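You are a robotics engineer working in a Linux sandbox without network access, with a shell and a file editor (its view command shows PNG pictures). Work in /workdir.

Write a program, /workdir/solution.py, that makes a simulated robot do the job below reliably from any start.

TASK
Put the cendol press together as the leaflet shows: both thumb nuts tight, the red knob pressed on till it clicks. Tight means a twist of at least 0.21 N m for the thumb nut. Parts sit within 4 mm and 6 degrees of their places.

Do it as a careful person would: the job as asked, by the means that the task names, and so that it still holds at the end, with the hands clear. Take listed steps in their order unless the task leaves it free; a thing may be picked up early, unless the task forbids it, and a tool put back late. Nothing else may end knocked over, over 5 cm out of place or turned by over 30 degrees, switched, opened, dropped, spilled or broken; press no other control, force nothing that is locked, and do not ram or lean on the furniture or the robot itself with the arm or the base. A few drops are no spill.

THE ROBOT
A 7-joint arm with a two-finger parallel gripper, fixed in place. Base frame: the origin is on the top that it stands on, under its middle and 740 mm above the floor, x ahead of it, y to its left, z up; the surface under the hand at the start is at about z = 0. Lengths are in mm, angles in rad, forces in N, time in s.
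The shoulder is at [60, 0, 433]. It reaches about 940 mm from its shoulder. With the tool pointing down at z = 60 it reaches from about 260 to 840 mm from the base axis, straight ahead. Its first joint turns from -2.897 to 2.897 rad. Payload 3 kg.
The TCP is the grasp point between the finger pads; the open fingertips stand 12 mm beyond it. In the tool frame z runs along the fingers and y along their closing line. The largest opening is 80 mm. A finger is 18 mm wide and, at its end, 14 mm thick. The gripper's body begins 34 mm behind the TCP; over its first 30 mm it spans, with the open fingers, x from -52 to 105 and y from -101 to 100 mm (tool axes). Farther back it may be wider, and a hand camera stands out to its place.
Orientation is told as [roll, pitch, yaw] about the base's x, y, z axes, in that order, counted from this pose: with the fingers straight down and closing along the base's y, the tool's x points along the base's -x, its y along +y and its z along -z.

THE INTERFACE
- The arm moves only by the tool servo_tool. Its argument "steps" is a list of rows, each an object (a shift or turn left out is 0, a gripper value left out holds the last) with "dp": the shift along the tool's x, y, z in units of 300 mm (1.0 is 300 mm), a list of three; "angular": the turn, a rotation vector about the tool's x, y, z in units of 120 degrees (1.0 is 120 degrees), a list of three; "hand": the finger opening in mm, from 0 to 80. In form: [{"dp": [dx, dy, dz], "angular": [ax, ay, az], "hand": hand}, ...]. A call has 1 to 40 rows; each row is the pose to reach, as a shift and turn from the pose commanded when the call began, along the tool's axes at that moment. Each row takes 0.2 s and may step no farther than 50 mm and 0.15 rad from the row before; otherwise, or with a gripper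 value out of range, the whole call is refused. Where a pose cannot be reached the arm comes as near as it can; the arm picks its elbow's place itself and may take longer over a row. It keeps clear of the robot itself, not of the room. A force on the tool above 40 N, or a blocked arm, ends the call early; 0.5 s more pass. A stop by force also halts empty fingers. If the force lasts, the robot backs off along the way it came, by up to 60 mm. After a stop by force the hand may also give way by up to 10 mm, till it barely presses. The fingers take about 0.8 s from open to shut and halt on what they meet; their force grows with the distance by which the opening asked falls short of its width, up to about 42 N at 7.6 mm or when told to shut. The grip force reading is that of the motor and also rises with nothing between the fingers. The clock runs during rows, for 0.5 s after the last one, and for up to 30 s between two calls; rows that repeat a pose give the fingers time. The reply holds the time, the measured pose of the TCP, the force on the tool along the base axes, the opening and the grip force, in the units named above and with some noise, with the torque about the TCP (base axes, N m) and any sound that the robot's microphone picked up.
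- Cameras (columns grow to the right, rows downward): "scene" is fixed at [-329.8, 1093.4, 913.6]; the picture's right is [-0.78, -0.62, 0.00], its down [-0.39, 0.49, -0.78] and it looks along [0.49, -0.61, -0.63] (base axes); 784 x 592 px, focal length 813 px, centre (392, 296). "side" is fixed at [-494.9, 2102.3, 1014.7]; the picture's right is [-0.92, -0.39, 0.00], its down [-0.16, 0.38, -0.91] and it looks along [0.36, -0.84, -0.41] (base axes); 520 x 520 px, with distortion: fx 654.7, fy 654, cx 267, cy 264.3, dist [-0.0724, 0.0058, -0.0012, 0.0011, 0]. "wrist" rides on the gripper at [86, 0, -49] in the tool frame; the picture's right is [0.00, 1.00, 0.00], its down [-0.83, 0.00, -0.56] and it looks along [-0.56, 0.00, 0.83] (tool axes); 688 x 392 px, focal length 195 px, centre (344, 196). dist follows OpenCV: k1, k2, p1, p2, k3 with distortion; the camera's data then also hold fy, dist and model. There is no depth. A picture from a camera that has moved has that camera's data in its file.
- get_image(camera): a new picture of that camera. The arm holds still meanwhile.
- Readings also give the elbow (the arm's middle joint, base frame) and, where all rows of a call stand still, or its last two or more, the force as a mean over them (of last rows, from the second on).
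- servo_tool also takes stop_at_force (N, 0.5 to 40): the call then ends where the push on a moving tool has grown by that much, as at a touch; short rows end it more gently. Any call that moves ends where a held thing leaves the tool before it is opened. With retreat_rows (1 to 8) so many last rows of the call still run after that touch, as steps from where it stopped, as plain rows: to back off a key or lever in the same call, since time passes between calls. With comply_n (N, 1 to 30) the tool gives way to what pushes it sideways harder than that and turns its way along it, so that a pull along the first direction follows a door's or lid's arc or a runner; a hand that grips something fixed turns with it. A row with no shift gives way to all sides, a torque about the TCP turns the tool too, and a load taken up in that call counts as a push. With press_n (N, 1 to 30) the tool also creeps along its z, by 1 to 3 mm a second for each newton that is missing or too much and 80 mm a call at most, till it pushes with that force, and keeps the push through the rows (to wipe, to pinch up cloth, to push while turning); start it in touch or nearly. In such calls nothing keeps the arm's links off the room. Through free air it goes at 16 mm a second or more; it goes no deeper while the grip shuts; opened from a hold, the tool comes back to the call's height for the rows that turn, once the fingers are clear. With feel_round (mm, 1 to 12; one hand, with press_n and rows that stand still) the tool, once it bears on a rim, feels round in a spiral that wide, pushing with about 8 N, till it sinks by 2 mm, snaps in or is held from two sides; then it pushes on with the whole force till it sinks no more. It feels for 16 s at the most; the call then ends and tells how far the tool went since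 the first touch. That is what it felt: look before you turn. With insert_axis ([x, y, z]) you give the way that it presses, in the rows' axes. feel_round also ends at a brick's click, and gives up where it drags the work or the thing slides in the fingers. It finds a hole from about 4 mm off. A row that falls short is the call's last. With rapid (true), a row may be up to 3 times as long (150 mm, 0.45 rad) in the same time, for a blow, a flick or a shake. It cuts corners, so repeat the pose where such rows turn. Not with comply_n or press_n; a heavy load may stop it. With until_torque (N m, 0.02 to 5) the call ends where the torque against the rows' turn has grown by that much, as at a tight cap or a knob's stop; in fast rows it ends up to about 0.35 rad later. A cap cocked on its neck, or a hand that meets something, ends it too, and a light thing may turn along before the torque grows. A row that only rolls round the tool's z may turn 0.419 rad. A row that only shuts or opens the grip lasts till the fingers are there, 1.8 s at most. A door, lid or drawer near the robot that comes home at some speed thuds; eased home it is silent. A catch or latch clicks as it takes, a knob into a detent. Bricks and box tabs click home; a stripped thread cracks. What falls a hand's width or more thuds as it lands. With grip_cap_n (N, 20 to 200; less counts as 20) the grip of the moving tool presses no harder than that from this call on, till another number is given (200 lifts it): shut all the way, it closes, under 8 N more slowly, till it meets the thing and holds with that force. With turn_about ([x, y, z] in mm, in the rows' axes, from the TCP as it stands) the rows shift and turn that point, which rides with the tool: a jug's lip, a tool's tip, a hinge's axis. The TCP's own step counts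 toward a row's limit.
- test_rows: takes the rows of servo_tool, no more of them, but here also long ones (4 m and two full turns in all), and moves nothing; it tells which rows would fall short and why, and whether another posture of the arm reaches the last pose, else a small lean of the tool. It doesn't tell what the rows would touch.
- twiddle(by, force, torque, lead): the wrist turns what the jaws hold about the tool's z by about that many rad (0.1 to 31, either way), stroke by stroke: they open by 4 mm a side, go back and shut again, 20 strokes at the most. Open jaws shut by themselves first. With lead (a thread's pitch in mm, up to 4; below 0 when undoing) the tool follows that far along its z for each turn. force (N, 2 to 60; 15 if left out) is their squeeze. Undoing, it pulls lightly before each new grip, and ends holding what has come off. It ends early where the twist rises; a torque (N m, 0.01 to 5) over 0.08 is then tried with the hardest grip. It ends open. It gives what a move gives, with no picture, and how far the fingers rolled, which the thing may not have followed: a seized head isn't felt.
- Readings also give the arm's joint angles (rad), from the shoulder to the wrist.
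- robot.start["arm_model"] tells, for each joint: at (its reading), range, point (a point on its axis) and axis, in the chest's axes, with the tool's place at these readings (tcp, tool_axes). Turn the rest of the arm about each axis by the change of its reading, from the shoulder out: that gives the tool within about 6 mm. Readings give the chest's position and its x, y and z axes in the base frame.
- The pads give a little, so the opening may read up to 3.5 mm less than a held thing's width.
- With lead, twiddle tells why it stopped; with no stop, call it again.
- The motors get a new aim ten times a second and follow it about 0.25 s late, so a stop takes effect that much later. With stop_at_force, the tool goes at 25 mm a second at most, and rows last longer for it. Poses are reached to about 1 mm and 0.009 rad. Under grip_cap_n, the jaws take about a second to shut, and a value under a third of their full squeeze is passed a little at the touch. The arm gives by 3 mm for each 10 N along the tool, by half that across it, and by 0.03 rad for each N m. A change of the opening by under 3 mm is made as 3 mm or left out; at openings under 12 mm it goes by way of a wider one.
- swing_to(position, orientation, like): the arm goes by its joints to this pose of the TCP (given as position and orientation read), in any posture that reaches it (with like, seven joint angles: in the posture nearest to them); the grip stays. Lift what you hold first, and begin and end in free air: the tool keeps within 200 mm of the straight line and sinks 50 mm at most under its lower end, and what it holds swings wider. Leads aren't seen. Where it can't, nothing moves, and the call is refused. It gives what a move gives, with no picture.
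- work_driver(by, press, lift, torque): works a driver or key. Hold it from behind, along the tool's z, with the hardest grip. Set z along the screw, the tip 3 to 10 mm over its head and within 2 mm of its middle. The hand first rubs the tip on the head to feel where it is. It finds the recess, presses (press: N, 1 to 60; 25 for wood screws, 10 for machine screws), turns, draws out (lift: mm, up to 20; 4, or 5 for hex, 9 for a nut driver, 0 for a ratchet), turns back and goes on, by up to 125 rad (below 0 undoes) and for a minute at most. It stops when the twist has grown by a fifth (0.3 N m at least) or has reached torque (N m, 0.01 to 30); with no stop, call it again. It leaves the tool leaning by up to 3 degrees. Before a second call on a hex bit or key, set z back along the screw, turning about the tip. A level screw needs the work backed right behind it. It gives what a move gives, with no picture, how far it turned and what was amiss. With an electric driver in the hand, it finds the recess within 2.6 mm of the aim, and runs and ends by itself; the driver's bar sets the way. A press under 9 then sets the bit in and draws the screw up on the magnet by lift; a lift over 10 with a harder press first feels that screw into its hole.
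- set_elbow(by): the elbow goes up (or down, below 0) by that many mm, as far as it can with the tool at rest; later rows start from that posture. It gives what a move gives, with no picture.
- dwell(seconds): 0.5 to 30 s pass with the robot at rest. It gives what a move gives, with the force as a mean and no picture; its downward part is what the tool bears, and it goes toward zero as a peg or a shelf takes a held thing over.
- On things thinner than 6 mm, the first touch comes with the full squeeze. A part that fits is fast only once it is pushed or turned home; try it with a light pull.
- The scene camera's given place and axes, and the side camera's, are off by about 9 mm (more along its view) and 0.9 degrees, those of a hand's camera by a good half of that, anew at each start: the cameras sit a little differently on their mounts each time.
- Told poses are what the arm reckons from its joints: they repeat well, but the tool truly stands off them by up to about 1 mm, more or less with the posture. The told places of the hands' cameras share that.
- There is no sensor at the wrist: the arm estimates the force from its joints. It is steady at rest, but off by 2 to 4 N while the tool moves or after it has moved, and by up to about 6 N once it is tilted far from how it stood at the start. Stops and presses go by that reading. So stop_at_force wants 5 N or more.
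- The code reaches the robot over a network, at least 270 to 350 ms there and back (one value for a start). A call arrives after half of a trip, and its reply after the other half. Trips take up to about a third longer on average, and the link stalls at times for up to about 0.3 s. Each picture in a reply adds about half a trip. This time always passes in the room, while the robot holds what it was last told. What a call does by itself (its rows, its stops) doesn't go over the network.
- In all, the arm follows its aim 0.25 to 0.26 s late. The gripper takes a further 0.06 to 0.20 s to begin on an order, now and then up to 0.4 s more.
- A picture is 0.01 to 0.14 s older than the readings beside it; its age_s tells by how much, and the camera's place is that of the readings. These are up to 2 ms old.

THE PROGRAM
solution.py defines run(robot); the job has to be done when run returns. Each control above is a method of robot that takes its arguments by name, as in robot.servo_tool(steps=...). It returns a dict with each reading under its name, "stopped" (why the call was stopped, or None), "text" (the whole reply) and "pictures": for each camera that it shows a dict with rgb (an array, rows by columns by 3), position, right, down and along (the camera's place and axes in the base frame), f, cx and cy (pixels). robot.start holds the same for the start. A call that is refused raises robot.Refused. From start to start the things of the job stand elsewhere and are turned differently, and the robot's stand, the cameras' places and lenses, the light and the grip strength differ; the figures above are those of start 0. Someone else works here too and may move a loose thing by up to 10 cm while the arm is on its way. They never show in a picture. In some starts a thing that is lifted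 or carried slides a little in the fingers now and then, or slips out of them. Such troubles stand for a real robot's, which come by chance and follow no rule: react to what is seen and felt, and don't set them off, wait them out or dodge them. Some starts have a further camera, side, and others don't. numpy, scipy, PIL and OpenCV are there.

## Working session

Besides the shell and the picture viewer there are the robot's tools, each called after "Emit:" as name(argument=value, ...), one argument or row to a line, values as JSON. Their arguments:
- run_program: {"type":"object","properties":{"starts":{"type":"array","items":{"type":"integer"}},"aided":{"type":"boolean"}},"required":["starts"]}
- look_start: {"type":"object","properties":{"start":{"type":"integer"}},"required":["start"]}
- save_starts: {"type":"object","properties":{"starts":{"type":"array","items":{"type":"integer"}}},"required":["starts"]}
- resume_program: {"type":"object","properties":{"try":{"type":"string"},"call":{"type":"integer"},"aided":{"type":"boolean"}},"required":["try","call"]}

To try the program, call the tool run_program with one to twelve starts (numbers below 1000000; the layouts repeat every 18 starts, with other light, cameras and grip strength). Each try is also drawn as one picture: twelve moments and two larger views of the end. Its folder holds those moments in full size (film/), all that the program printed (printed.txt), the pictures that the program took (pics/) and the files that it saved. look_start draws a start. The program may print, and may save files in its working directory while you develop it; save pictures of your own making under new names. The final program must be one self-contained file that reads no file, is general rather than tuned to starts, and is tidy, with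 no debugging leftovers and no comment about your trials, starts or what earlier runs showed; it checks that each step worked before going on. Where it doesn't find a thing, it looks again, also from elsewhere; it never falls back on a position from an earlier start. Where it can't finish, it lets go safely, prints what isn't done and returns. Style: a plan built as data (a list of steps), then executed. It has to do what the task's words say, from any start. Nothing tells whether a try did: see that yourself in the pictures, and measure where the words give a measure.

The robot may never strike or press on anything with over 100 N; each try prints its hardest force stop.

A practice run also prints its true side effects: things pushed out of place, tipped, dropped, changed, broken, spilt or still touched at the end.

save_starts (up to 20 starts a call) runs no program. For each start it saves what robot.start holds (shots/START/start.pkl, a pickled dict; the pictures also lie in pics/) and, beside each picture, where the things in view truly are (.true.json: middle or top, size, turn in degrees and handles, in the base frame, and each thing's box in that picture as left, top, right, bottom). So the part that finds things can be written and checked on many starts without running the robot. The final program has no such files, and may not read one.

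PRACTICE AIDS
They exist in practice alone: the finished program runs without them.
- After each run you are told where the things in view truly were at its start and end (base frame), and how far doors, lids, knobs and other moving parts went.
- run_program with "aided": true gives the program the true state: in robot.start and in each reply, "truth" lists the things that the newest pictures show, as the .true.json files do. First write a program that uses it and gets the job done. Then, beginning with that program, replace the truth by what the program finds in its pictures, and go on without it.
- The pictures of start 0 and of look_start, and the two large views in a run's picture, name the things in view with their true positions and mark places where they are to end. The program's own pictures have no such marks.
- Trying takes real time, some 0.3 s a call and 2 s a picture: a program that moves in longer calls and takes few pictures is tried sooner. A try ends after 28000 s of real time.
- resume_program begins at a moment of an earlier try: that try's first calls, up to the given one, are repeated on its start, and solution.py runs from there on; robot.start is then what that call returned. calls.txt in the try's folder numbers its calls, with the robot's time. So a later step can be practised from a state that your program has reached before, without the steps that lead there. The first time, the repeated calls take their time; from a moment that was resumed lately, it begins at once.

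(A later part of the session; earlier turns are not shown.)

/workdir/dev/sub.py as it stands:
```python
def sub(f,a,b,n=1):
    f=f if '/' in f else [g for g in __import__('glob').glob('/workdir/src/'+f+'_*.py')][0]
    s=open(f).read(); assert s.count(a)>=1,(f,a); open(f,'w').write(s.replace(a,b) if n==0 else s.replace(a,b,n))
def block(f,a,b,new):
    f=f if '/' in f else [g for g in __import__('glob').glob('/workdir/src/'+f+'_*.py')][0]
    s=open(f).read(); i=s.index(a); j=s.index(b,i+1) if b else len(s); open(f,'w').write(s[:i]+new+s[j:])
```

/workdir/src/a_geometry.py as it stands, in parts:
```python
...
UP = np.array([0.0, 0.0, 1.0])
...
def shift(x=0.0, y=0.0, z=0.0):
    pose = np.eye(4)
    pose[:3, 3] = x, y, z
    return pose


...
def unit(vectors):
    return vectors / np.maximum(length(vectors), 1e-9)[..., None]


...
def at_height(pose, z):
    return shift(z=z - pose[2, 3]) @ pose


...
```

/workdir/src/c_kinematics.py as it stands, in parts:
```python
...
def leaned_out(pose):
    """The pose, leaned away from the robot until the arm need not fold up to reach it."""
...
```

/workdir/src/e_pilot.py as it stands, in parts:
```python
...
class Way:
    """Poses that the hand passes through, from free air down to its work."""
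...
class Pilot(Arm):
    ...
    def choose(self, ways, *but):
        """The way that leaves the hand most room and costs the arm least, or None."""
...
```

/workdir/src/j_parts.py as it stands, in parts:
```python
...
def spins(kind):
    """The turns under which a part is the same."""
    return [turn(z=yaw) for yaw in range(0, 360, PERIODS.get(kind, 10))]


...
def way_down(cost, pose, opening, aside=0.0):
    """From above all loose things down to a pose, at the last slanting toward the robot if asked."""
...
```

```bash
cd /workdir && cat src/i_*.py src/j_*.py
```

```text
# -------------------------------------------------------------------- keeping track of the things
# A gaze is the camera's distance, and the hand's turn and tilt in degrees.

CALIBRATION_GAZES = [(310, -80, 5), (320, -40, 40), (290, 0, 15), (320, 40, 40), (310, 80, 5)]
SEARCH_GAZES = [(300, -45, 10), (300, 0, 32), (300, 45, 10)]
SLIDE = (0.3, 0.5, 3, 0.5, 2, 1)    # how a thing may move in the fingers, in the tool's axes
TRAYS = {"blue tray": ("bowl", "sieve", "knob", "lid", "plunger", "barrel"),
         "ribbed tray": ("yoke", "cradle", "spacer", "spacer", "nut", "nut")}


class Scout(Eyes):
    """Leads the camera about, and keeps the arm's model of the table true."""

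    def __init__(self, arm):
        super().__init__(arm)
        self.base = None
        self.clarity = 0.8      # how well the held thing's edges showed when it was taken
        self.unmoved = set()    # things that were missed in a picture, yet found in their places

    def tour(self, point, gazes):
        return [self.look() for gaze in gazes if self.arm.gaze(point * (1, 1, 0) + 15 * UP, *gaze)]

    def overview(self, direction, yaw=0.0):
        return self.tour(SHOULDER + apply(turn(z=direction), (330, 0, 0)), [(410, yaw, 10)])

    def sight(self, kind, views, middle):
        """Add one of the large things, looking farther and farther round until it shows."""
        for aside in (0, -40, 40, -80, 80, -120, 120):
            direction = bearing(middle) + aside
            views += self.overview(direction) if aside else []
            spot = SHOULDER + apply(turn(z=aside), middle - SHOULDER)
            fit = self.find(kind, views[-3:], spot, 420)
            if fit and fit.score() > GONE + 0.1:
                self.arm.things.append(Thing(kind, fit.pose))
                return self.arm.things[-1]
        raise Trouble(f"the {kind} is nowhere to be seen")

    def survey(self):
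        """Find everything on the table, and calibrate the camera on the way."""
        arm, scene = self.arm, self.arm.robot.start["pictures"]["scene"]
        arm.move(at_height(arm.aim, max(arm.aim[2, 3], 335)))
        arm.things[1:] = [Thing("unseen", np.eye(4))]
        watched = scene["position"] - scene["along"] * scene["position"][2] / scene["along"][2]
        views = self.overview(bearing(watched)) or [self.look()]
        self.balance(views[0])
        self.base = self.sight("base", views, apply(views[0].camera(), 150 * UP))
        middle = self.base.pose[:3, 3]
        for aside in (-20, 20):
            views += self.overview(bearing(middle) + aside, -aside)
        leaflet, *trays = (self.sight(kind, views, middle) for kind in ("leaflet", *TRAYS))
        arm.things[1] = Thing("fence", leaflet.pose @ shift(y=97))
        views += self.tour(middle, CALIBRATION_GAZES)
        for _ in range(2):
            self.calibrate(self.base, views)
        for thing in (leaflet, *trays):
            self.seek(thing, views, 130, GONE + 0.1)
        for tray in trays:
            near = self.tour(tray.pose[:3, 3], SEARCH_GAZES)
            for kind in TRAYS[tray.kind]:
                arm.things.append(self.seek(Thing(kind, tray.pose), near))
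            views += near
        self.adjust([thing for thing in arm.things if thing.kind in PATCHES], views)

    def seek(self, thing, views=None, radius=280, sure=SURE):
        """Find a thing round its last place: in the views, else by looking there and elsewhere."""
        last = thing.pose[:3, 3]
        spots = [last] + sorted((other.pose[:3, 3] for other in self.arm.things
                                 if other.kind in FLOORS), key=lambda spot: length(spot - last))
        for spot, seen in [(last, views)] * bool(views) + [(spot, None) for spot in spots]:
            seen = seen or self.tour(spot, SEARCH_GAZES)
            fit = self.find(thing.kind, seen, spot, radius, thing) if seen else None
            NOTE("seek", thing.kind, fit and fit.score(), fit and fit.pose[:3, 3])  # DEV
            if fit and fit.score() > sure:
                self.put(thing, self.resting(thing.kind, fit.pose))
                return thing
        raise Trouble(f"the {thing.kind} is nowhere to be seen")

    def put(self, thing, pose):
        """Note a thing's new pose; what is built on the base goes with it."""
        period = PERIODS.get(thing.kind, 360)
        thing.pose = pose @ turn(z=period * round((heading(thing.pose) - heading(pose)) / period))
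        for part in self.arm.things:
            if part.seat is not None:
                part.pose = self.base.pose @ part.seat

    def track(self, thing, views):
        """Follow a thing in new views; false if they show that it has left its place."""
        fit = Fit(thing.kind, thing.pose, views, self.arm.others(thing))
        if fit.count < 20:
            return True
        score = fit.snap(4, 4, 0, 0, 0, 2 * (thing.kind in PERIODS)).refine().score()
        NOTE("track", thing.kind, fit.count, round(score, 2), motion(inverse(thing.pose) @ fit.pose))  # DEV
        if score > SURE and apart(fit.pose, thing.pose) > 2:
            self.put(thing, upright(fit.pose, thing.pose[2, 3]))
        return score > GONE

    def review(self, views, near):
        """Check the loose things near one of them, and seek the missing; true if none was."""
        gone = [thing for thing in self.arm.others()
                if thing.kind in PATCHES and thing.seat is None and thing not in self.unmoved
                and apart(thing.pose, near.pose) < 230 and not self.track(thing, views)]
        for thing in gone:
            before = thing.pose
            if apart(self.seek(thing).pose, before) < 5:
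                self.unmoved.add(thing)
        return not gone

    def pinpoint(self, thing, views, *but):
        """A thing's pose in close views. Its height is left free, so that errors of the camera's
        place shift it just as they shift the part in the hand."""
        slack = {"post": 0.6, "base": 0.6}.get(thing.kind, 2.0)
        spin = slack * (thing.kind in PERIODS)
        fit = Fit(thing.kind, thing.pose, views, self.arm.others(thing, *but),
                  (slack, slack, 0.5, 0.02, 0.02, spin / 2 + 0.01))
        fit = fit.or_snapped(0.05, 2, 2, 0, 0, 0, 2 * spin)
        NOTE("pinpoint", thing.kind, fit.count, round(fit.quality, 2), motion(inverse(thing.pose) @ fit.pose), "err", ERR(thing.kind, fit.pose))  # DEV
        return fit.pose if fit.quality > 0.4 else thing.pose

    def gauge(self, views, settling=None):
        """Find how the held thing sits in the fingers: as it has just settled, or after a slide."""
        arm, before = self.arm, self.arm.pose @ self.arm.hold
        start = (arm.held.kind, before, [view.riding() for view in views], [])
        if settling:
            fit = Fit(*start, settling).or_snapped(0.05, 6, 6, 0, 0, 0, 0)
            self.clarity = fit.quality
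        else:
            fit = Fit(*start, SLIDE, inverse(arm.hold)).or_snapped(0.08, 0, 0, 9, 0, 0, 0)
            if fit.quality < 0.8 * self.clarity:
                wide = Fit(*start, SLIDE, inverse(arm.hold))
                wide.snap(8, 0, 10, 0, 16, 0).snap(2, 2, 2, 0, 3, 0).refine()
                fit = wide if wide.quality > fit.quality + 0.1 else fit
        NOTE("gauge", arm.held.kind, fit.count, round(fit.quality, 2), round(fit.strayed(before), 1), motion(inverse(arm.pose) @ fit.pose @ inverse(arm.hold)), "err", ERR(arm.held.kind, fit.pose))  # DEV
        if fit.quality > GONE and (settling or fit.strayed(before) > 0.5):
            arm.hold = inverse(arm.pose) @ fit.pose


# ------------------------------------------------------------------------ how the parts are held

@dataclass
class Handling:
    grips: list         # poses of the tool in the part's axes, the best first
    opening: int        # of the fingers on their way to the part
    width: float        # what they read when they hold it
    play: tuple = (2, 2, 0.3, 0.7, 0.7, 1.5)    # how it may shift and turn as they shut
    step_back: float = 35   # from over its seat, for the camera to see the seat past it

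    @property
    def inside(self):
        return self.opening < self.width

    @property
    def gripping(self):
        return self.width + 14 if self.inside else 0

    @property
    def released(self):
        return min(self.opening, round(self.width + 12))


def grips(z, *tilts):
    return [shift(z=z) @ tool(0, tilt) for tilt in tilts]


HANDLING = {
    "bowl": Handling([shift(0, side * 49.5, 38) @ tool(0, 0, side * 13) for side in (1, -1)],
                     24, 4.5, (2, 2, 2, 3, 3, 2)),
    "cradle": Handling([shift(z=7) @ tool(yaw) for yaw in (35, -35, 60, -60, 90, 15, -15)],
                       4, 16.5),
    "spacer": Handling(grips(71, 15, 0, 30, -15), 40, 18.3),
    "sieve": Handling(grips(21.5, 0, 20, -20), 76, 58),
    "barrel": Handling(grips(53, 0, 20, -20), 70, 48),
    "plunger": Handling(grips(128, 20, 0, -20), 34, 8.1),
    "lid": Handling([shift(2, 0, 17.5) @ tool(0, 42), shift(1.5, 0, 26.3) @ tool(0, 42),
                     shift(-2, 0, 17.5) @ tool(0, -42)], 70, 51.5),
    "yoke": Handling([shift(37, 0, 10) @ tool(0, tilt) for tilt in (20, 0)],
                     50, 27.6, step_back=-25),
    "nut": Handling(grips(17, 0), 44, 28.8),
    "knob": Handling(grips(24, 15, 0, 30), 60, 39.1),
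}


def spins(kind):
    """The turns under which a part is the same."""
    return [turn(z=yaw) for yaw in range(0, 360, PERIODS.get(kind, 10))]


def holes(kind):
    """The points under a part that have to meet their counterparts."""
    return np.array([(-POST, 0, 0), (POST, 0, 0)] if kind in LONG else [(0, 0, 0)], float)


def way_down(cost, pose, opening, aside=0.0):
    """From above all loose things down to a pose, at the last slanting toward the robot if asked."""
    standoff = shift(*(aside * unit(pose[:3, 3] * (1, 1, 0)) + 65 * UP)) @ pose
    high = at_height(standoff, max(standoff[2, 3] + 40, 190))
    return Way(cost + aside / 30,
               [leaned_out(high), leaned_out(standoff), shift(z=15) @ pose, pose], opening)
```

```bash
cd /workdir && cat src/k_*.py src/l_*.py; ls dev; cat dev/mk.sh dev/res.py dev/exp.sh dev/plantest.py
```

```text
# ------------------------------------------------------------------------------------- the work

ATTEMPTS = 3
TOUCH = 13          # N that end a descent
SNUG = 0.3          # N m that a nut has to withstand, with a margin over the 0.21 asked for
FIRM = 0.5          # N m with which it is then pulled up
PITCH = 1.25
THREAD = 8.0        # mm that a nut goes down its thread


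class Fitter:
    """Takes the parts and builds them into the press."""

    def __init__(self, robot):
        self.arm = Pilot(robot)
        self.scout = Scout(self.arm)
        self.way_out = []

    def seat(self, step):
        return self.scout.base.pose @ shift(step.x, 0, step.z)

    def built(self, kind):
        return next(thing for thing in self.arm.things if thing.kind == kind)

    # Taking a part

    def ways_to_seat(self, step, hold):
        """Ways down to a step's seat for a hand that holds the part so."""
        top = max(thing.pose[2, 3] + height(thing.kind) for thing in self.arm.things
                  if thing.seat is not None or thing is self.scout.base)
        for spin, level in product(spins(step.kind), {top, max(step.guides[0][1], POST_TOP)}):
            pose = self.seat(step) @ spin @ inverse(hold)
            askew = abs(pose[:3, 0] @ self.seat(step)[:3, 1])
            yield Way(3 * askew * (step.kind == "nut") + 2 * (level < top - 5),
                      [shift(z=level + 14 - step.z) @ pose, pose], HANDLING[step.kind].released)

    def way_to_grip(self, part, step):
        arm, handling = self.arm, HANDLING[part.kind]
        at_seat = [arm.choose(self.ways_to_seat(step, inverse(grip)), part) for grip in handling.grips]
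        usable = [(rank / 3 + way.cost, grip)
                  for rank, (grip, way) in enumerate(zip(handling.grips, at_seat)) if way]
        for opening, aside in product((handling.opening, handling.released), (0, 45)):
            way = arm.choose((way_down(cost, part.pose @ spin @ grip, opening, aside)
                              for cost, grip in usable for spin in spins(part.kind)), part)
            if way:
                return way
        return None

    def approach(self, part, way):
        """Follow a way down to a part; gives the views on it, or none if something had moved."""
        arm, scout, views = self.arm, self.scout, []
        poses = [inverse(part.pose) @ pose for pose in way.poses]
        arm.travel(way.joints)
        arm.set_fingers(way.opening)
        for pose in poses[:2]:
            arm.go(part.pose @ pose)
            views.append(scout.look())
            if not scout.review(views[-1:], part):
                return []
        part.pose = upright(scout.pinpoint(part, views), part.pose[2, 3])
        arm.tried.append(way.poses[-1])
        self.way_out = [part.pose @ pose for pose in poses[-2:0:-1]]
        arm.go(part.pose @ poses[-2], 5, stop_at_force=10)
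        arm.go(part.pose @ poses[-1], 3, stop_at_force=9)
        return views + [scout.look()]

    def withdraw(self):
        """Rise straight off the work, then leave by the way that the hand came."""
        arm = self.arm
        poses, self.way_out = [pose for pose in self.way_out if pose[2, 3] > arm.aim[2, 3]], []
        for pose in [at_height(arm.aim, first[2, 3]) for first in poses[:1]] + poses[1:]:
            arm.move(pose, 8)

    def draw_out(self, part):
        """Hook the fingers behind a bar that lies too near the stand, and slide it toward free room."""
        arm, tray = self.arm, self.built("ribbed tray").pose
        bar = inverse(tray) @ part.pose
        bar = bar @ turn(z=180 * (abs(heading(bar)) > 90))
        both = [way_down(abs(x) / 10, tray @ bar @ shift(x, -22, 19.5) @ tool(90, 60), 60, 40)
                for x in (0, -15, 15)]
        one_end = [way_down(12, tray @ bar @ shift(x, -28, 18) @ tool(90 + yaw, 50), 0, 40)
                   for x, yaw in product((-70, 70), (0, -20, 20, -40, 40))]
        way = arm.choose(both + one_end)
        if not way:
            raise Trouble(f"the hand has no room at the {part.kind}")
        hook = inverse(tray @ bar) @ way.poses[-1]
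        if self.approach(part, way):
            if way.opening:
                end = tray @ shift(np.clip(bar[0, 3], -10, 10), -4, bar[2, 3]) @ hook
            else:
                end = tray @ shift(y=50) @ bar @ hook
            arm.move(end, 4, 2, stop_at_force=12)
            self.way_out = [shift(z=80) @ arm.aim]
            self.withdraw()
            self.scout.seek(part)

    def take(self, part, step):
        arm, handling = self.arm, HANDLING[part.kind]
        for _ in range(8):
            way = self.way_to_grip(part, step)
            if not way and part.kind == "yoke":
                self.draw_out(part)
            elif not way:
                raise Trouble(f"the hand has no room at the {part.kind}")
            elif views := self.approach(part, way):
                break
        else:
            raise Trouble(f"the hand did not get to the {part.kind}")
        seen = self.scout.pinpoint(part, views)
        arm.settle(upright(seen, part.pose[2, 3]) @ inverse(part.pose) @ arm.aim, [(0, 0, 0)], 1)
        arm.set_fingers(handling.gripping)
        arm.held, arm.hold = part, inverse(arm.pose) @ seen
        self.check_hold([self.scout.look()], handling.play)
        self.withdraw()
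        self.check_hold([self.scout.look()])

    def holding(self):
        return bool(self.arm.held) and abs(self.arm.width - HANDLING[self.arm.held.kind].width) < 3.5

    def check_hold(self, views, settling=None):
        if not self.holding():
            raise Trouble(f"the fingers do not hold the {self.arm.held.kind}")
        self.scout.gauge(views, settling)

    # Bringing it to its seat

    def side_views(self, above, kind):
        """Views of the press from either side of a pose over it."""
        arm, views = self.arm, []
        ahead = unit((apply(above, CAMERA) - above[:3, 3]) * (1, 1, 0))
        for side in (-45, 45):
            offset = side * np.cross(UP, ahead) - HANDLING[kind].step_back * ahead + 10 * UP
            if arm.room([arm.aim, shift(*offset) @ above, above], arm.width, load=True) > 6:
                arm.move(shift(*offset) @ above, 15)
            views.append(self.scout.look())
        return views

    def carry(self, step):
        """Bring the held part over its seat; gives views of the press from there."""
        arm, scout = self.arm, self.scout
        for _ in range(3):
            way = arm.choose(self.ways_to_seat(step, arm.hold))
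            if not way:
                break
            arm.travel(way.joints)
            views = self.side_views(way.poses[0], step.kind)
            self.check_hold(views)
            if scout.base in scout.unmoved or scout.track(scout.base, views):
                scout.put(scout.base, upright(scout.pinpoint(scout.base, views), 0))
                arm.go(way.poses[0])
                arm.tried.append(way.poses[-1])
                self.way_out = way.poses[:1]
                return views
            scout.review(views, scout.base)
        raise Trouble(f"the {step.kind} could not be brought over its place")

    def target(self, step, guide, level, views):
        """Where the held part has to be to pass onto its guide, as the views show it."""
        scout, base = self.scout, self.scout.base

        def centre(thing, *but):
            return apply(scout.pinpoint(thing, views, *but), (level - thing.pose[2, 3]) * UP)
        yaw = heading(self.arm.aim @ self.arm.hold)
        if guide == "post" or step.kind in LONG:
            tips = [centre(Thing("post", base.pose @ shift(step.x + x)), base)
                    for x in holes(step.kind)[:, 0]]
            if step.kind in LONG:
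                yaw += wrap(np.degrees(np.arctan2(*(tips[1] - tips[0])[1::-1])) - yaw, 180)
        middle = np.mean(tips, 0) if guide == "post" else centre(self.built(guide))
        return shift(*middle[:2], level) @ turn(z=yaw)

    def foot(self):
        """The height of the held part's underside, at its higher end."""
        return apply(self.arm.pose @ self.arm.hold, holes(self.arm.held.kind))[:, 2].max()

    def lower(self, level, pace):
        """Lower the held part to a level, or until it bears on something."""
        arm = self.arm
        drop = (arm.aim @ arm.hold)[2, 3] - level
        return arm.move(shift(z=-drop) @ arm.aim, pace, stop_at_force=TOUCH)

    def hover(self, pose):
        arm = self.arm
        goal = shift(z=4) @ pose @ inverse(arm.hold)
        arm.go(goal, 4, stop_at_force=TOUCH)
        arm.settle(goal, apply(arm.hold, holes(arm.held.kind)))

    def thread(self, step, guide, level, views):
        """Pass the held part onto or into its guide, whose top is at a level."""
        arm, scout = self.arm, self.scout
        self.hover(self.target(step, guide, level, views))
        for offset in [(0, 0, 0)] * 2 + list(ring(1.0, 0, 6)):
            close = [scout.look()]
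            self.check_hold(close)
            self.hover(shift(*offset) @ self.target(step, guide, level, views + close))
            self.lower(level - 5.5, 1)
            self.check_hold([scout.look()])
            NOTE("gate", step.kind, guide, offset, round(self.foot() - level, 1), arm.force)  # DEV
            if self.foot() < level - 2.7:
                return
            arm.go(shift(z=level + 4 - self.foot()) @ arm.pose, 4)
        raise Trouble(f"the {step.kind} does not pass the {guide}")

    # Finishing it there

    def let_go(self):
        arm = self.arm
        arm.held.pose = arm.pose @ arm.hold
        arm.move(at_height(arm.aim, arm.pose[2, 3]))
        arm.set_fingers(HANDLING[arm.held.kind].released)
        arm.held = None

    def set_down(self, step):
        if self.foot() > step.z + 10:
            self.lower(step.z + 6, 2)
        self.lower(step.z - 3, 1)
        NOTE("down", step.kind, round(self.foot() - step.z, 1), self.arm.force)  # DEV
        if self.foot() > step.z + 2.5:
            raise Trouble(f"the {step.kind} sticks above its seat")
        self.let_go()

    def let_slide(self, step):
        """Let a part slide the last way down its guides by itself: in the fingers it would cant."""
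        part = self.arm.held
        self.lower(self.foot() - 3, 1)
        self.let_go()
        part.pose = upright(part.pose, step.z)

    def sweep(self, nut, sense):
        """How far the open hand can roll one way round a nut, in degrees."""
        arm, low = self.arm, nut.pose @ HANDLING["nut"].grips[0]
        for angle in range(0, sense * 90, sense * 5):
            wrist = arm.joints[6] + np.radians(angle + sense * 12)
            if (not JOINT_RANGE[6, 0] < wrist < JOINT_RANGE[6, 1]
                    or arm.room([low @ turn(z=angle + sense * 5)], arm.width, nut) < 4):
                break
        return angle

    def stroke(self, nut, span, torque, squeeze):
        """Grip the nut and turn it on; true if it withstood the torque."""
        arm, handling = self.arm, HANDLING["nut"]

        def centre():
            across = unit(arm.pose[:3, 1] * (1, 1, 0))
            nut.pose = shift(*(0.5 * across * (across @ (arm.pose - nut.pose)[:3, 3]))) @ nut.pose
        start, end = (handling.grips[0] @ turn(z=angle) for angle in span)
        arm.go(nut.pose @ start, turning=14)
        arm.set_fingers(0, grip_cap_n=squeeze)
        if abs(arm.width - handling.width) > 3.5:
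            raise Trouble("the fingers do not find the nut")
        centre()
        arm.move(nut.pose @ end, until_torque=torque)
        withstood = "torque" in (arm.reply["stopped"] or "")
        centre()
        arm.set_fingers(handling.released)
        return withstood

    def screw_tight(self, step):
        """Turn the nut down stroke by stroke. The pads slip before the thread takes harm."""
        arm, nut = self.arm, self.arm.held
        self.let_go()
        nut.pose = shift(*nut.pose[:2, 3], step.z) @ turn(z=heading(arm.aim @ DOWN))
        span = [self.sweep(nut, sense) for sense in (-1, 1)]
        left, stops = THREAD, 0
        while stops < 3:
            if left < -THREAD:
                raise Trouble("the nut does not come tight")
            nut.pose = at_height(nut.pose, step.z + max(left, 0))
            stops = stops + 1 if self.stroke(nut, span, SNUG, 25 + 4 * max(-left - 1, 0)) else 0
            left -= PITCH * (span[1] - span[0]) / 360
        nut.pose = at_height(nut.pose, step.z)
        for _ in range(2):
            self.stroke(nut, span, FIRM, 28)

    def press_home(self, step):
        arm = self.arm
        arm.heard, rest = "", arm.force[2]
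        while "snap" not in arm.heard and arm.force[2] - rest < 28 and self.foot() > step.z - 3:
            arm.follow([shift(z=-1) @ arm.aim] * 3)
        self.let_go()
        if "snap" not in arm.heard:
            raise Trouble("the knob did not click")

    def inspect(self, part, step):
        """Lift the hand off a part, and see that it sits in its place."""
        arm, scout = self.arm, self.scout
        self.withdraw()
        views = self.side_views(arm.aim, part.kind)
        scout.put(scout.base, upright(scout.pinpoint(scout.base, views), 0))
        fit = Fit(part.kind, part.pose, views, arm.others(part), (2, 2, 2, 1, 1, 1)).refine()
        off = inverse(self.seat(step)) @ fit.pose
        NOTE("inspect", part.kind, fit.count, round(fit.quality, 2), off[:3, 3], round(lean(off), 1), "err", ERR(part.kind, fit.pose))  # DEV
        if fit.quality < GONE or length(off[:3, 3]) > 4 or lean(off) > 6:
            raise Trouble(f"the {part.kind} does not sit in its place")
        part.seat = shift(step.x, 0, step.z) @ turn(z=heading(off))
        part.pose = scout.base.pose @ part.seat

    def recover(self, part):
        """Get clear after a mishap, and find the part again unless it is still in the hand."""
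        arm = self.arm
        if not self.holding():
            arm.held = None
            arm.set_fingers(HANDLING[part.kind].released)
        self.withdraw()
        if not arm.held:
            self.scout.seek(part)

    def build(self, step):
        """Do one step of the plan, in several attempts if need be."""
        arm = self.arm
        arm.tried, self.scout.unmoved = [], set()
        part = min((thing for thing in arm.things if thing.kind == step.kind and thing.seat is None),
                   key=lambda thing: apart(thing.pose, self.seat(step)))
        for attempts_left in range(ATTEMPTS - 1, -1, -1):
            try:
                if not arm.held:
                    self.take(part, step)
                views = self.carry(step)
                for guide, level in step.guides:
                    self.thread(step, guide, level, views)
                step.finish(self, step)
                return self.inspect(part, step)
            except Trouble as trouble:
                if not attempts_left:
                    raise
                print(f"Trying again: {trouble}.")
                self.recover(part)


# ------------------------------------------------------------------------------------- the plan

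@dataclass
class Step:
    kind: str
    x: float            # the part's place along the base
    z: float            # the height of its foot there
    guides: list        # what it passes onto on its way down, and the height of that thing's top
    finish: callable


PLAN = [
    Step("bowl", 0, 18, [("base", 24)], Fitter.set_down),
    Step("cradle", 0, 70, [("post", POST_TOP)], Fitter.set_down),
    Step("spacer", -POST, 78, [("post", POST_TOP)], Fitter.set_down),
    Step("spacer", POST, 78, [("post", POST_TOP)], Fitter.set_down),
    Step("sieve", 0, 71, [("cradle", 78)], Fitter.set_down),
    Step("barrel", 0, 82, [("sieve", 92)], Fitter.set_down),
    Step("plunger", 0, 82, [("barrel", 142)], Fitter.set_down),
    Step("lid", 0, 136, [("plunger", 230), ("barrel", 142)], Fitter.set_down),
    Step("yoke", 0, 152, [("plunger", 230), ("post", POST_TOP)], Fitter.let_slide),
    Step("nut", -POST, 164, [("post", POST_TOP)], Fitter.screw_tight),
    Step("nut", POST, 164, [("post", POST_TOP)], Fitter.screw_tight),
    Step("knob", 0, 223, [("plunger", 230)], Fitter.press_home),
]


def run(robot):
    fitter, undone = Fitter(robot), list(PLAN)
    try:
        fitter.scout.survey()
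        while undone:
            fitter.build(undone[0])
            print(f"The {undone.pop(0).kind} is in place.")
        print("The press is assembled.")
    except (Trouble, robot.Refused) as trouble:
        print(f"Stopping: {trouble}. Not fitted: {', '.join(step.kind for step in undone)}.")
ba.py
base.py
cal.pkl
dims.py
env.py
exp.sh
exp1.py
findtest.py
fitted.pkl
kin0.py
lg.sh
mk.sh
mont.py
n.sh
off.py
ortho.py
plantest.py
res.py
show.py
slides.py
spy.py
sub.py
sumf.py
tail.py
tr.sh
two.sh
vis.py
#!/bin/bash
cd /workdir; cat src/[a-z]_*.py dev/spy.py dev/tail.py > solution.py; python3 -m py_compile solution.py && wc -l solution.py
# res.py RUN CALL STEPINDEX [free] : builds a solution that goes on from a saved state
import sys,glob,pickle,os,base64
run,call,idx=sys.argv[1],int(sys.argv[2]),int(sys.argv[3])
fs=[f for f in glob.glob(f'/workdir/runs/{run}/*.pkl') if int(os.path.basename(f).split('_')[0])<=call]
p=pickle.load(open(max(fs,key=lambda f:int(os.path.basename(f).split('_')[0])),'rb'))
st={k:p[k] for k in('mount','told','grey','hold','held','things')}
src=''.join(open(f).read() for f in sorted(glob.glob('/workdir/src/[a-z]_*.py')))+open('/workdir/dev/spy.py').read()
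src+=f'''
import base64
_st=_pk.loads(base64.b64decode({base64.b64encode(pickle.dumps(st))!r}))
def _init(self,arm): self.arm=arm; self.told_mount=_st['told']; self.mount=_st['mount']; self.grey=_st['grey']
Eyes.__init__=_init
def _survey(self):
    a=self.arm; a.things=[Thing(*t) for t in _st['things']]; a.hold=_st['hold']; a.held=None if _st['held'] is None else a.things[_st['held']]
    if a.held: a.opening=HANDLING[a.held.kind].gripping
    self.base=next(t for t in a.things if t.kind=='base')
    for s in _done:
        seat=shift(s.x,0,s.z)
        t=min((t for t in a.things if t.kind==s.kind),key=lambda t:length((t.pose-self.base.pose@seat)[:3,3]))
        if t.seat is None: t.seat=seat; t.pose=self.base.pose@seat
Scout.survey=_survey
_done=PLAN[:{idx}]; del PLAN[:{idx}]
'''+open('/workdir/dev/tail.py').read()
open('/workdir/solution.py','w').write(src)
#!/bin/bash
# exp.sh : stdin is the experiment's run()
cd /workdir; cat src/[a-z]_*.py dev/spy.py - > solution.py; python3 -m py_compile solution.py && wc -l solution.py
exec(open('/workdir/dev/vis.py').read())
fitted=pickle.load(open('/workdir/dev/fitted.pkl','rb'))
for s in map(int,sys.argv[1:]):
    class R: start=pickle.load(open(f'/workdir/shots/{s}/start.pkl','rb'))
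    F=Fitter(R); arm=F.arm; arm.things+=[Thing(k,p) for k,p in fitted[s]]; F.scout.base=one(arm.things,'base'); arm.things.append(Thing('fence',one(arm.things,'leaflet').pose@shift(y=97)))
    out=[]; t0=time.time()
    def route(j):
        arm.joints=arm.aloft(arm.joints)
        try:
            r=arm.clear_route(arm.aloft(j)); g=min(arm.gap(q) for a,b in zip(r,r[1:]) for q in np.linspace(a,b,20))
            if g<15: out.append(f'gap{g:.0f}')
        except Trouble: out.append('NOROUTE')
        arm.joints=j
    for st in PLAN:
        part=min((t for t in arm.things if t.kind==st.kind and t.seat is None),key=lambda t:apart(t.pose,F.seat(st)))
        w=F.way_to_grip(part,st)
        if not w and st.kind=='yoke':
            got=[]; F.approach=lambda p,w:got.append(w)
            try: F.draw_out(part); h=inverse(one(arm.things,'ribbed tray').pose)@got[0].poses[-1]; out.append(f'HOOK x{h[0,3]:.0f} r{arm.room(got[0].poses,got[0].opening):.1f}')
            except Trouble: out.append('NOHOOK')
            part.pose=one(arm.things,'ribbed tray').pose@shift(0,-9,19); w=F.way_to_grip(part,st)
        if w:
            hold=inverse(w.poses[-1])@part.pose; r=arm.room(w.poses,w.opening,part); e=easiest_posture(w.poses)[1]
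            p=arm.choose(F.ways_to_seat(st,hold),part); r2=arm.room(p.poses,p.opening,part); route(w.joints); arm.width=HANDLING[st.kind].width; arm.held,arm.hold=part,hold; route(p.joints); arm.held=None; arm.joints=posture_near(shift(z=40)@p.poses[-1],p.joints) if p.poses[0][2,3]<p.poses[1][2,3]+40 else p.joints
            out.append(f'{st.kind[:3]} {r:.0f}/{r2:.0f}'+(f' e{e:.0f}' if e>2 else ''))
        else: out.append(st.kind+' NONE')
        part.seat=shift(st.x,0,st.z); part.pose=F.seat(st)
    print(s,'|'.join(out),f'{time.time()-t0:.0f}s',flush=True)
```

```bash
cd /workdir && cat dev/spy.py dev/tail.py dev/vis.py dev/sub.py dev/show.py dev/tr.sh dev/n.sh dev/two.sh dev/slides.py; ls runs | tail -12; du -sh runs; df -h . | tail -1
```

```text
# ---- development wrapper
import pickle as _pk, time as _time
np.set_printoptions(precision=2,suppress=True,linewidth=200)
NAMES={'press base':'base','enamel bowl':'bowl','cradle plate':'cradle','yoke bar':'yoke','sieve cup':'sieve','barrel lid':'lid','thumb nut':'nut','palm knob':'knob','cendol press leaflet':'leaflet','draining tray':'blue tray'}
class Spy:
    STD=('t','position','orientation','ft_force','moment','width','grasp_force','joint angles','elbow','chest position','chest axes','stopped','text','pictures','truth','arm_model',"joints allow a turn about the tool's z of",'stops so far','taken')
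    def __init__(s,r):
        s.r=r; s.start=r.start; s.Refused=r.Refused; s.n=0; s.np=0; s.last=r.start; s.truth=r.start.get('truth'); s.log=open('log.txt','w',buffering=1); s.tag=''; s.extra={}
        import builtins
        def pr(*a,**k): builtins.print(*a,**k); builtins.print('>>',*a,file=s.log)
        globals()['print']=pr; globals()['SPY']=s
    def note(s,*a):
        import builtins; builtins.print('##',*a,file=s.log)
    def __getattr__(s,name):
        def call(**k):
            try: rep=getattr(s.r,name)(**k)
            except s.r.Refused as e:
                s.log.write(f'REFUSED {name} {e} {np.round(k.get("like",0),2)} {np.round(k.get("position",0))}\n'); raise
            s.n+=1
            kk={a:b for a,b in k.items() if a not in('steps','position','orientation','like')}
            if name=='get_image':
                s.truth=rep.get('truth')
                pc=rep['pictures'][k['camera']]
                _pk.dump(dict(pc,rgb=cv2.imencode('.png',pc['rgb'])[1],reading={a:b for a,b in s.last.items() if a!='pictures'},truth=s.truth,**s.extra),open(f'{s.n:03d}_{s.tag}.pkl','wb'))
                s.log.write(f'{s.n} picture {s.tag}\n')
            elif 'position' in rep:
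                s.last=rep
                ex={a:b for a,b in rep.items() if a not in s.STD and not a.startswith('stopped')}
                s.log.write(f"{s.n} t{rep['t']} {name[:5]}{len(k.get('steps',[])) or ''} {kk or ''} p{rep['position']} o{rep['orientation']} F{rep['ft_force']} M{rep['moment']} w{rep['width']}/{rep['grasp_force']} q{np.round(rep['joint angles'],2).tolist()} {(rep['stopped'] or '')[:60].replace('the force on the tool changed by as much as','force')} {ex or ''}\n".replace(', ',','))
            else: s.log.write(f"{s.n} {name} {rep['text']}\n")
            return rep
        return call
def true_things(truth):
    return [Thing(NAMES.get(t['name'],t['name']),shift(t['centre'][0],t['centre'][1],t['foot_top_z'][0])@turn(z=t['yaw'])) for t in truth or [] if NAMES.get(t['name'],t['name']) in SOLIDS]
def NOTE(*a):
    if 'SPY' in globals(): SPY.note(*a)
def ERR(kind,pose):
    T=true_things(SPY.truth) if 'SPY' in globals() else []
    if kind=='post': T=[Thing('post',t.pose@shift(x)) for t in T if t.kind=='base' for x in(-POST,POST)]
    T=[t for t in T if t.kind==kind]
    if not T: return None
    t=min(T,key=lambda t:apart(t.pose,pose))
    return np.r_[(pose-t.pose)[:3,3],[wrap(heading(pose)-heading(t.pose),PERIODS[kind])] if kind in PERIODS else []].round(1)
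_run=run
def run(robot):
    import sys,traceback
    spy=Spy(robot); look=Eyes.look; build=Fitter.build; cur={'k':'survey','old':[]}
    def look2(self):
        f=sys._getframe(1)
        while f.f_code.co_name.startswith('<'): f=f.f_back
        a=self.arm; spy.tag=cur['k']+'_'+f.f_code.co_name
        spy.extra=dict(mount=self.mount,told=self.told_mount,grey=getattr(self,'grey',None),hold=a.hold,held=a.things.index(a.held) if a.held else None,things=[(t.kind,t.pose,t.seat) for t in a.things])
        v=look(self)
        for t in spy.truth or []:
            k=NAMES.get(t['name'],t['name']); c=np.array(t['centre']); same=[o for o in cur['old'] if o[0]==k]
            if len(same)<(2 if k in('nut','spacer') else 1) and all(length(o[1]-c)>5 for o in same): cur['old'].append([k,c]); continue
            o=min(same,key=lambda o:length(o[1]-c))
            if length(o[1]-c)>3:
                if k!=cur['k'] or not a.held: spy.note('MOVED',k,o[1],c,'tilt',t['tilt'])
                if len(same)>1: o=[q for q in same if not any(length(q[1]-u['centre'])<3 for u in spy.truth if u is not t)]; o=min(o or same,key=lambda o:length(o[1]-c))
                o[1]=c
        return v
    def build2(self,step):
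        cur['k']=step.kind; spy.note('STEP',step.kind,step.x,'cpu',round(_time.process_time())); return build(self,step)
    Eyes.look=look2; Fitter.build=build2
    import builtins
    globals()['print']=lambda *a:(builtins.print('>>',*a,file=spy.log),'is in place' in str(a[0]) or builtins.print(*a))
    try: _run(spy)
    except Exception: print(traceback.format_exc()[-700:])
exec(open('/workdir/dev/env.py').read())
from PIL import Image,ImageDraw
class FakeArm:
    held=None; hold=None; width=80
    others=Pilot.others
def loadpic(f):
    p=pickle.load(open(f,'rb'))
    if p['rgb'].ndim<3: p['rgb']=cv2.imdecode(p['rgb'],1)
    return p
def rundir(s): return sorted(glob.glob(f'/workdir/runs/02[123]_start{s}'))[-1]
def reading_pose(r):
    class R: start=r
    return Arm(R).pose
def alltruth(pics):
    th={}
    for p in pics:
        for t in p['truth']: th[(t['name'],round(t['centre'][0]/25+.3),round(t['centre'][1]/25+.3)) if t['name'] in('spacer','thumb nut') else t['name']]=t
    out=[]
    for t in true_things(th.values()):
        if not any(o.kind==t.kind and apart(o.pose,t.pose)<5 for o in out): out.append(t)
    return out
def overlay(view,items,scale=3,crop=None,miss=True):
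    """items: (Outline,pose)"""
    im=Image.fromarray(np.clip(view.rgb*1.25,0,255).astype('u1')).resize((688*scale,392*scale),Image.BICUBIC); d=ImageDraw.Draw(im); P=[]
    for o,pose in items:
        if not len(o.points): continue
        px,n=o.project(pose); P.append(px)
        for p in (px+.5)*scale: d.rectangle([p[0]-1,p[1]-1,p[0]+1,p[1]+1],fill=(255,0,255))
    if crop and P:
        P=np.vstack(P); c=(P.min(0)+P.max(0))/2; im=im.crop(tuple(int(v*scale) for v in (c[0]-crop[0]/2,c[1]-crop[1]/2,c[0]+crop[0]/2,c[1]+crop[1]/2)))
    return im
def sheet(ims,cols,out='/workdir/v/a.png'):
    w=max(i.width for i in ims);h=max(i.height for i in ims)
    W=Image.new('RGB',(w*cols,h*((len(ims)+cols-1)//cols)))
    for i,im in enumerate(ims): W.paste(im,((i%cols)*w,(i//cols)*h))
    W.save(out)
def setup(s,d=None):
    fs=sorted(glob.glob((d or rundir(s))+'/*.pkl')); fs=[f for f in fs if 'scene' not in f]
    pics=[loadpic(f) for f in fs]
    class R: start=pickle.load(open(f'/workdir/shots/{s}/start.pkl','rb'))
    arm=Pilot(R); eyes=Eyes(arm); views=[]
    for p,f in zip(pics,fs):
        arm.width=p['reading']['width']; v=View(p,eyes); v.tag=f.split('/')[-1][:-4]; v.pic=p; views.append(v)
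    return arm,eyes,views,alltruth(pics)
def six(p): return np.r_[p[:3,3],np.degrees(rotation_vector(p))]

def revive(f):
    """Fitter in the state at a saved picture; gives fitter, view"""
    f=sorted(glob.glob(f))[-1]; p=loadpic(f)
    class R: start=dict(p['reading'],pictures={'wrist':p})
    F=Fitter(R); a=F.arm; s=F.scout; s.told_mount=p['told']; s.mount=p['mount']; s.grey=p['grey']
    a.things=[Thing(*t) for t in p['things']]; a.hold=p['hold']; a.held=None if p['held'] is None else a.things[p['held']]
    if len(a.things)>2: s.base=one(a.things,'base')
    v=View(p,s); v.pic=p; v.tag=f.split('/')[-1][:-4]
    return F,v
def sub(f,a,b,n=1):
    f=f if '/' in f else [g for g in __import__('glob').glob('/workdir/src/'+f+'_*.py')][0]
    s=open(f).read(); assert s.count(a)>=1,(f,a); open(f,'w').write(s.replace(a,b) if n==0 else s.replace(a,b,n))
def block(f,a,b,new):
    f=f if '/' in f else [g for g in __import__('glob').glob('/workdir/src/'+f+'_*.py')][0]
    s=open(f).read(); i=s.index(a); j=s.index(b,i+1) if b else len(s); open(f,'w').write(s[:i]+new+s[j:])
# show.py scale w h pattern... : held thing (model hold) + others overlay crops
exec(open('/workdir/dev/vis.py').read())
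sc,w,h=map(int,sys.argv[1:4]); ims=[]
for f in sys.argv[4:]:
    raw=f.endswith('!'); f=f.rstrip('!')
    F,v=revive('/workdir/runs/'+f.replace('/','*/',1)+'_*'); a=F.arm
    items=[]
    if a.held:
        r=v.riding(); items.append((Outline(a.held.kind,a.pose@a.hold,r,[]),a.pose@a.hold))
    if not raw and not a.held:
        items+=[(Outline(t.kind,t.pose,v,a.others(t)),t.pose) for t in a.others() if t.kind in EDGES]
    im=overlay(v,[] if raw else items,sc)
    ims.append(im.crop(((344-w//2)*sc,(392-h)*sc,(344+w//2)*sc,392*sc)))
sheet(ims,max(1,1500//(w*sc)))
#!/bin/bash
# tr.sh rundir before [max]: the lines before each trouble
grep -vE ' picture|## track' runs/$1*/log.txt | grep -m${3:-9} -B${2:-4} -E '^>> (Trying|Stopping)' | sed 's/ M\[[^]]*\]//; s/{.stop_at_force.: \([0-9]*\)}/s\1/; s/force was asked.*//; s/{.mean force.:[^]]*\]//; s/{.grip_cap_n.: 200}//; s/  */ /g; s/\[ /[/g; s/ \]/]/g; s/\b0\././g; s/^## //' | cut -c1-${W:-200}
#!/bin/bash
# n.sh rundir from to [exclude]
sed -n "/${2:-.}/,/${3:-NEVER}/p" runs/$1*/log.txt | grep -E '^(##|>>|REFUSED)' | grep -vE "${4:-track}" | sed 's/^## //; s/  */ /g; s/\[ /[/g; s/ \]/]/g; s/\b0\././g'
#!/bin/bash
# two.sh script args... : splits args over two processes
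export OMP_NUM_THREADS=1 OPENBLAS_NUM_THREADS=1
s=$1; shift; n=$(( ($#+1)/2 )); a=("$@")
python3 $s "${a[@]:0:n}" > /tmp/1 2>&1 & python3 $s "${a[@]:n}" > /tmp/2 2>&1; wait; cat /tmp/1 /tmp/2
exec(open('/workdir/dev/vis.py').read())
for d in sys.argv[1:]:
    ref=None; out=[]
    for f in sorted(glob.glob(d+'/*.pkl'),key=lambda f:int(f.split('/')[-1].split('_')[0])):
        p=pickle.load(open(f,'rb'))
        if p.get('held') is None: ref=None; continue
        k=p['things'][p['held']][0]; T=told_pose(p)@inverse(p['told'])
        c=[t for t in p['truth'] or [] if NAMES.get(t['name'],t['name'])==k]
        if not c: continue
        t=min(c,key=lambda t:length(t['centre']-T[:3,3])); loc=apply(inverse(T),t['centre'])
        mod=apply(p['hold'],(0,0,height(k)/2))
        if ref is None: ref=loc
        if length(loc-ref)>1.6: out.append(f"{f.split('/')[-1][:-4]} d{(loc-ref).round(1)} tilt{t['tilt']}"); ref=loc
    print(d,*out,sep='\n  ')
031_start3
032_start3
033_start3
034_start3
035_start3
036_start3
037_start0
037_start1
037_start2
037_start4
037_start5
037_start6
1.7G	runs
/dev/vda        252G  3.3G   78G   5% /
```

View /workdir/start0/pics/000_scene.png

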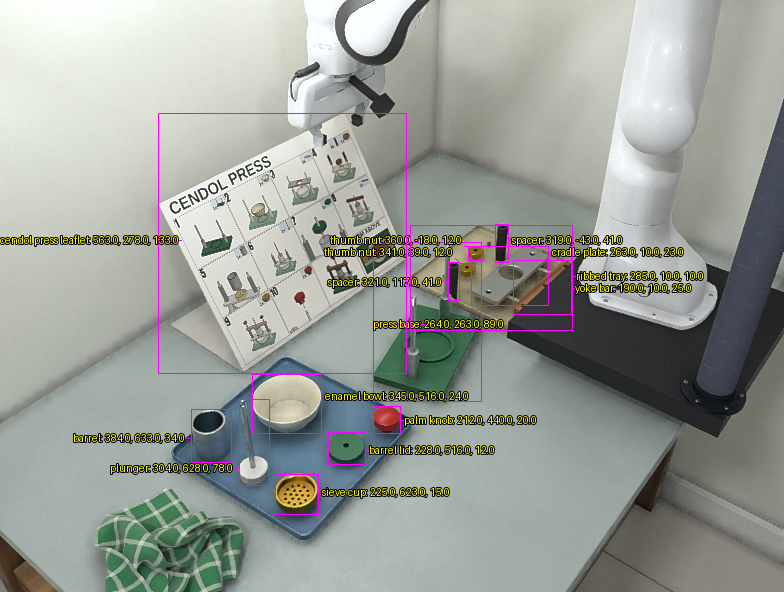

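```bash
cd /workdir && python3 - <<'E'
import sys; sys.path.insert(0,'dev')
from sub import *
block('j','def way_down',None,'''def ways_down(cost, pose, opening, aside=0.0):
    """From above all loose things down to a pose, at the last slanting toward the robot if asked."""
    standoff = shift(*(aside * unit(pose[:3, 3] * (1, 1, 0)) + 65 * UP)) @ pose
    straight = [at_height(standoff, max(standoff[2, 3] + 40, 190)), standoff]
    leaned = [leaned_out(above) for above in straight]
    return [Way(cost + aside / 30, above + [shift(z=15) @ pose, pose], opening)
            for above in ([straight] if np.allclose(straight, leaned) else [leaned, straight])]


''')
sub('k','''arm.choose((way_down(cost, part.pose @ spin @ grip, opening, aside)
                              for cost, grip in usable for spin in spins(part.kind)), part)''','''arm.choose((way for (cost, grip), spin in product(usable, spins(part.kind)) for way
                              in ways_down(cost, part.pose @ spin @ grip, opening, aside)), part)''')
sub('k','both = [way_down','both = [ways_down')
sub('k','one_end = [way_down','one_end = [ways_down')
sub('k','arm.choose(both + one_end)','arm.choose(sum(both + one_end, []))')
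E
time dev/two.sh dev/plantest.py $(seq 0 17)
```

```text
0 bow 14/14|cra 7/3 e5|spa 14/7|spa 14/7|sie 3/2|bar 14/14|plu 14/14|lid 11/5|NOHOOK|yok 5/5 e4|nut 5/8|nut 5/8|kno 2/14 33s
1 bow 14/14|cra 10/14 e4|spa 12/7|spa 14/7|sie 3/2|bar 14/14|plu 14/14|lid 11/5|HOOK x0 r1.8|yok 8/5 e2|nut 5/8|nut 5/8|kno 10/14 28s
2 bow 14/14|cra 9/14|spa 14/7|spa 14/7|sie 3/2|bar 14/14|plu 14/14|lid 11/5|HOOK x0 r1.4|yok 8/5|nut 5/8|nut 5/8|kno 9/14 29s
3 bow 14/14|cra 10/5 e4|spa 14/7|spa 14/7|sie 3/2|bar 14/14|plu 14/14|lid 11/5|HOOK x0 r1.8|yok 8/5|nut 5/8|nut 5/8|kno 5/14 32s
4 bow 14/14|cra 5/3 e5|spa 14/7|spa 14/7|sie 3/2|bar 14/14|plu 14/14|lid 11/5|NOHOOK|yok 5/5 e4|nut 5/8|nut 5/8|kno 10/14 32s
5 bow 14/14|cra 10/3 e5|spa 14/7|spa 14/7|sie 3/2|bar 14/14|plu 14/14|lid 11/5|HOOK x-15 r1.7|yok 5/5 e4|nut 5/8|nut 5/8|kno 5/14 32s
6 bow 14/14|cra 10/5|spa 14/7|spa 14/7|sie 3/2|bar 14/14|plu 14/14|lid 11/5|yok 1/5 e4|nut 5/8|nut 5/8|kno 9/14 27s
7 bow 14/14|cra 10/3 e4|spa 14/7|spa 14/7|sie 3/3|bar 14/14|plu 14/14|lid 11/5|HOOK x70 r2.2|yok 6/5 e2|nut 5/8|nut 5/8|kno 10/14 28s
8 bow 14/14|cra 6/3 e5|spa 14/7|spa 14/7|sie 3/2|bar 14/14|plu 14/14|lid 11/5|NOHOOK|yok 5/5 e4|nut 5/8|nut 5/8|kno 10/14 31s
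9 bow 14/14|cra 4/14 e5|spa 14/7|spa 14/7|sie 3/2|bar 14/14|plu 14/14|lid 11/5|HOOK x0 r1.8|yok 8/5 e2|nut 5/8|nut 5/8|kno 8/14 30s
10 bow 14/14|cra 10/14 e4|spa 14/7|spa 14/7|sie 6/3|bar 14/14|plu 14/14|lid 9/5|HOOK x0 r1.8|yok 6/5|nut 5/8|nut 5/8|kno 9/14 27s
11 bow 14/14|cra 9/5 e4|spa 13/7|spa 14/7|sie 3/2|bar 14/14|plu 14/14|lid 11/5|HOOK x1 r1.8|yok 8/5|nut 5/8|nut 5/8|kno 9/14 29s
12 bow 14/14|cra 8/14 e5|spa 14/7|spa 14/7|sie 5/2|bar 14/14|plu 14/14|lid 11/5|HOOK x-1 r1.8|yok 8/5 e3|nut 5/8|nut 5/8|kno 9/14 30s
13 bow 14/14|cra 6/14 e5|spa 14/7|spa 14/7|sie 6/3|bar 14/14|plu 14/14|lid 11/5|HOOK x0 r1.8|yok 8/5 e2|nut 5/8|nut 5/8|kno 10/14 31s
14 bow 11/14|cra 9/14 e5|spa 14/7|spa 14/7|sie 5/3|bar 14/14|plu 14/14|lid 11/5|HOOK x0 r1.8|yok 8/5 e2|nut 5/8|nut 5/8|kno 10/14 29s
15 bow 12/14|cra 9/14 e3|spa 14/7|spa 14/7|sie 3/3|bar 14/11|plu 14/14|lid 11/5|yok 1/5 e4|nut 5/8|nut 5/8|kno 5/14 27s
16 bow 14/14|cra 10/3 e5|spa 14/7|spa 14/7|sie 3/2|bar 14/14|plu 14/14|lid 4/5|HOOK x-14 r1.5|yok 5/5 e4|nut 5/8|nut 5/8|kno 10/14 28s
17 bow 13/14|cra 10/3 e4|spa 14/7|spa 14/7|sie 3/2|bar 14/14|plu 14/14|lid 11/5|HOOK x70 r2.2|yok 6/5 e2|nut 5/8|nut 5/8|kno 7/14 31s
real	4m30.689s
user	8m47.338s
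sys	0m1.393s
```

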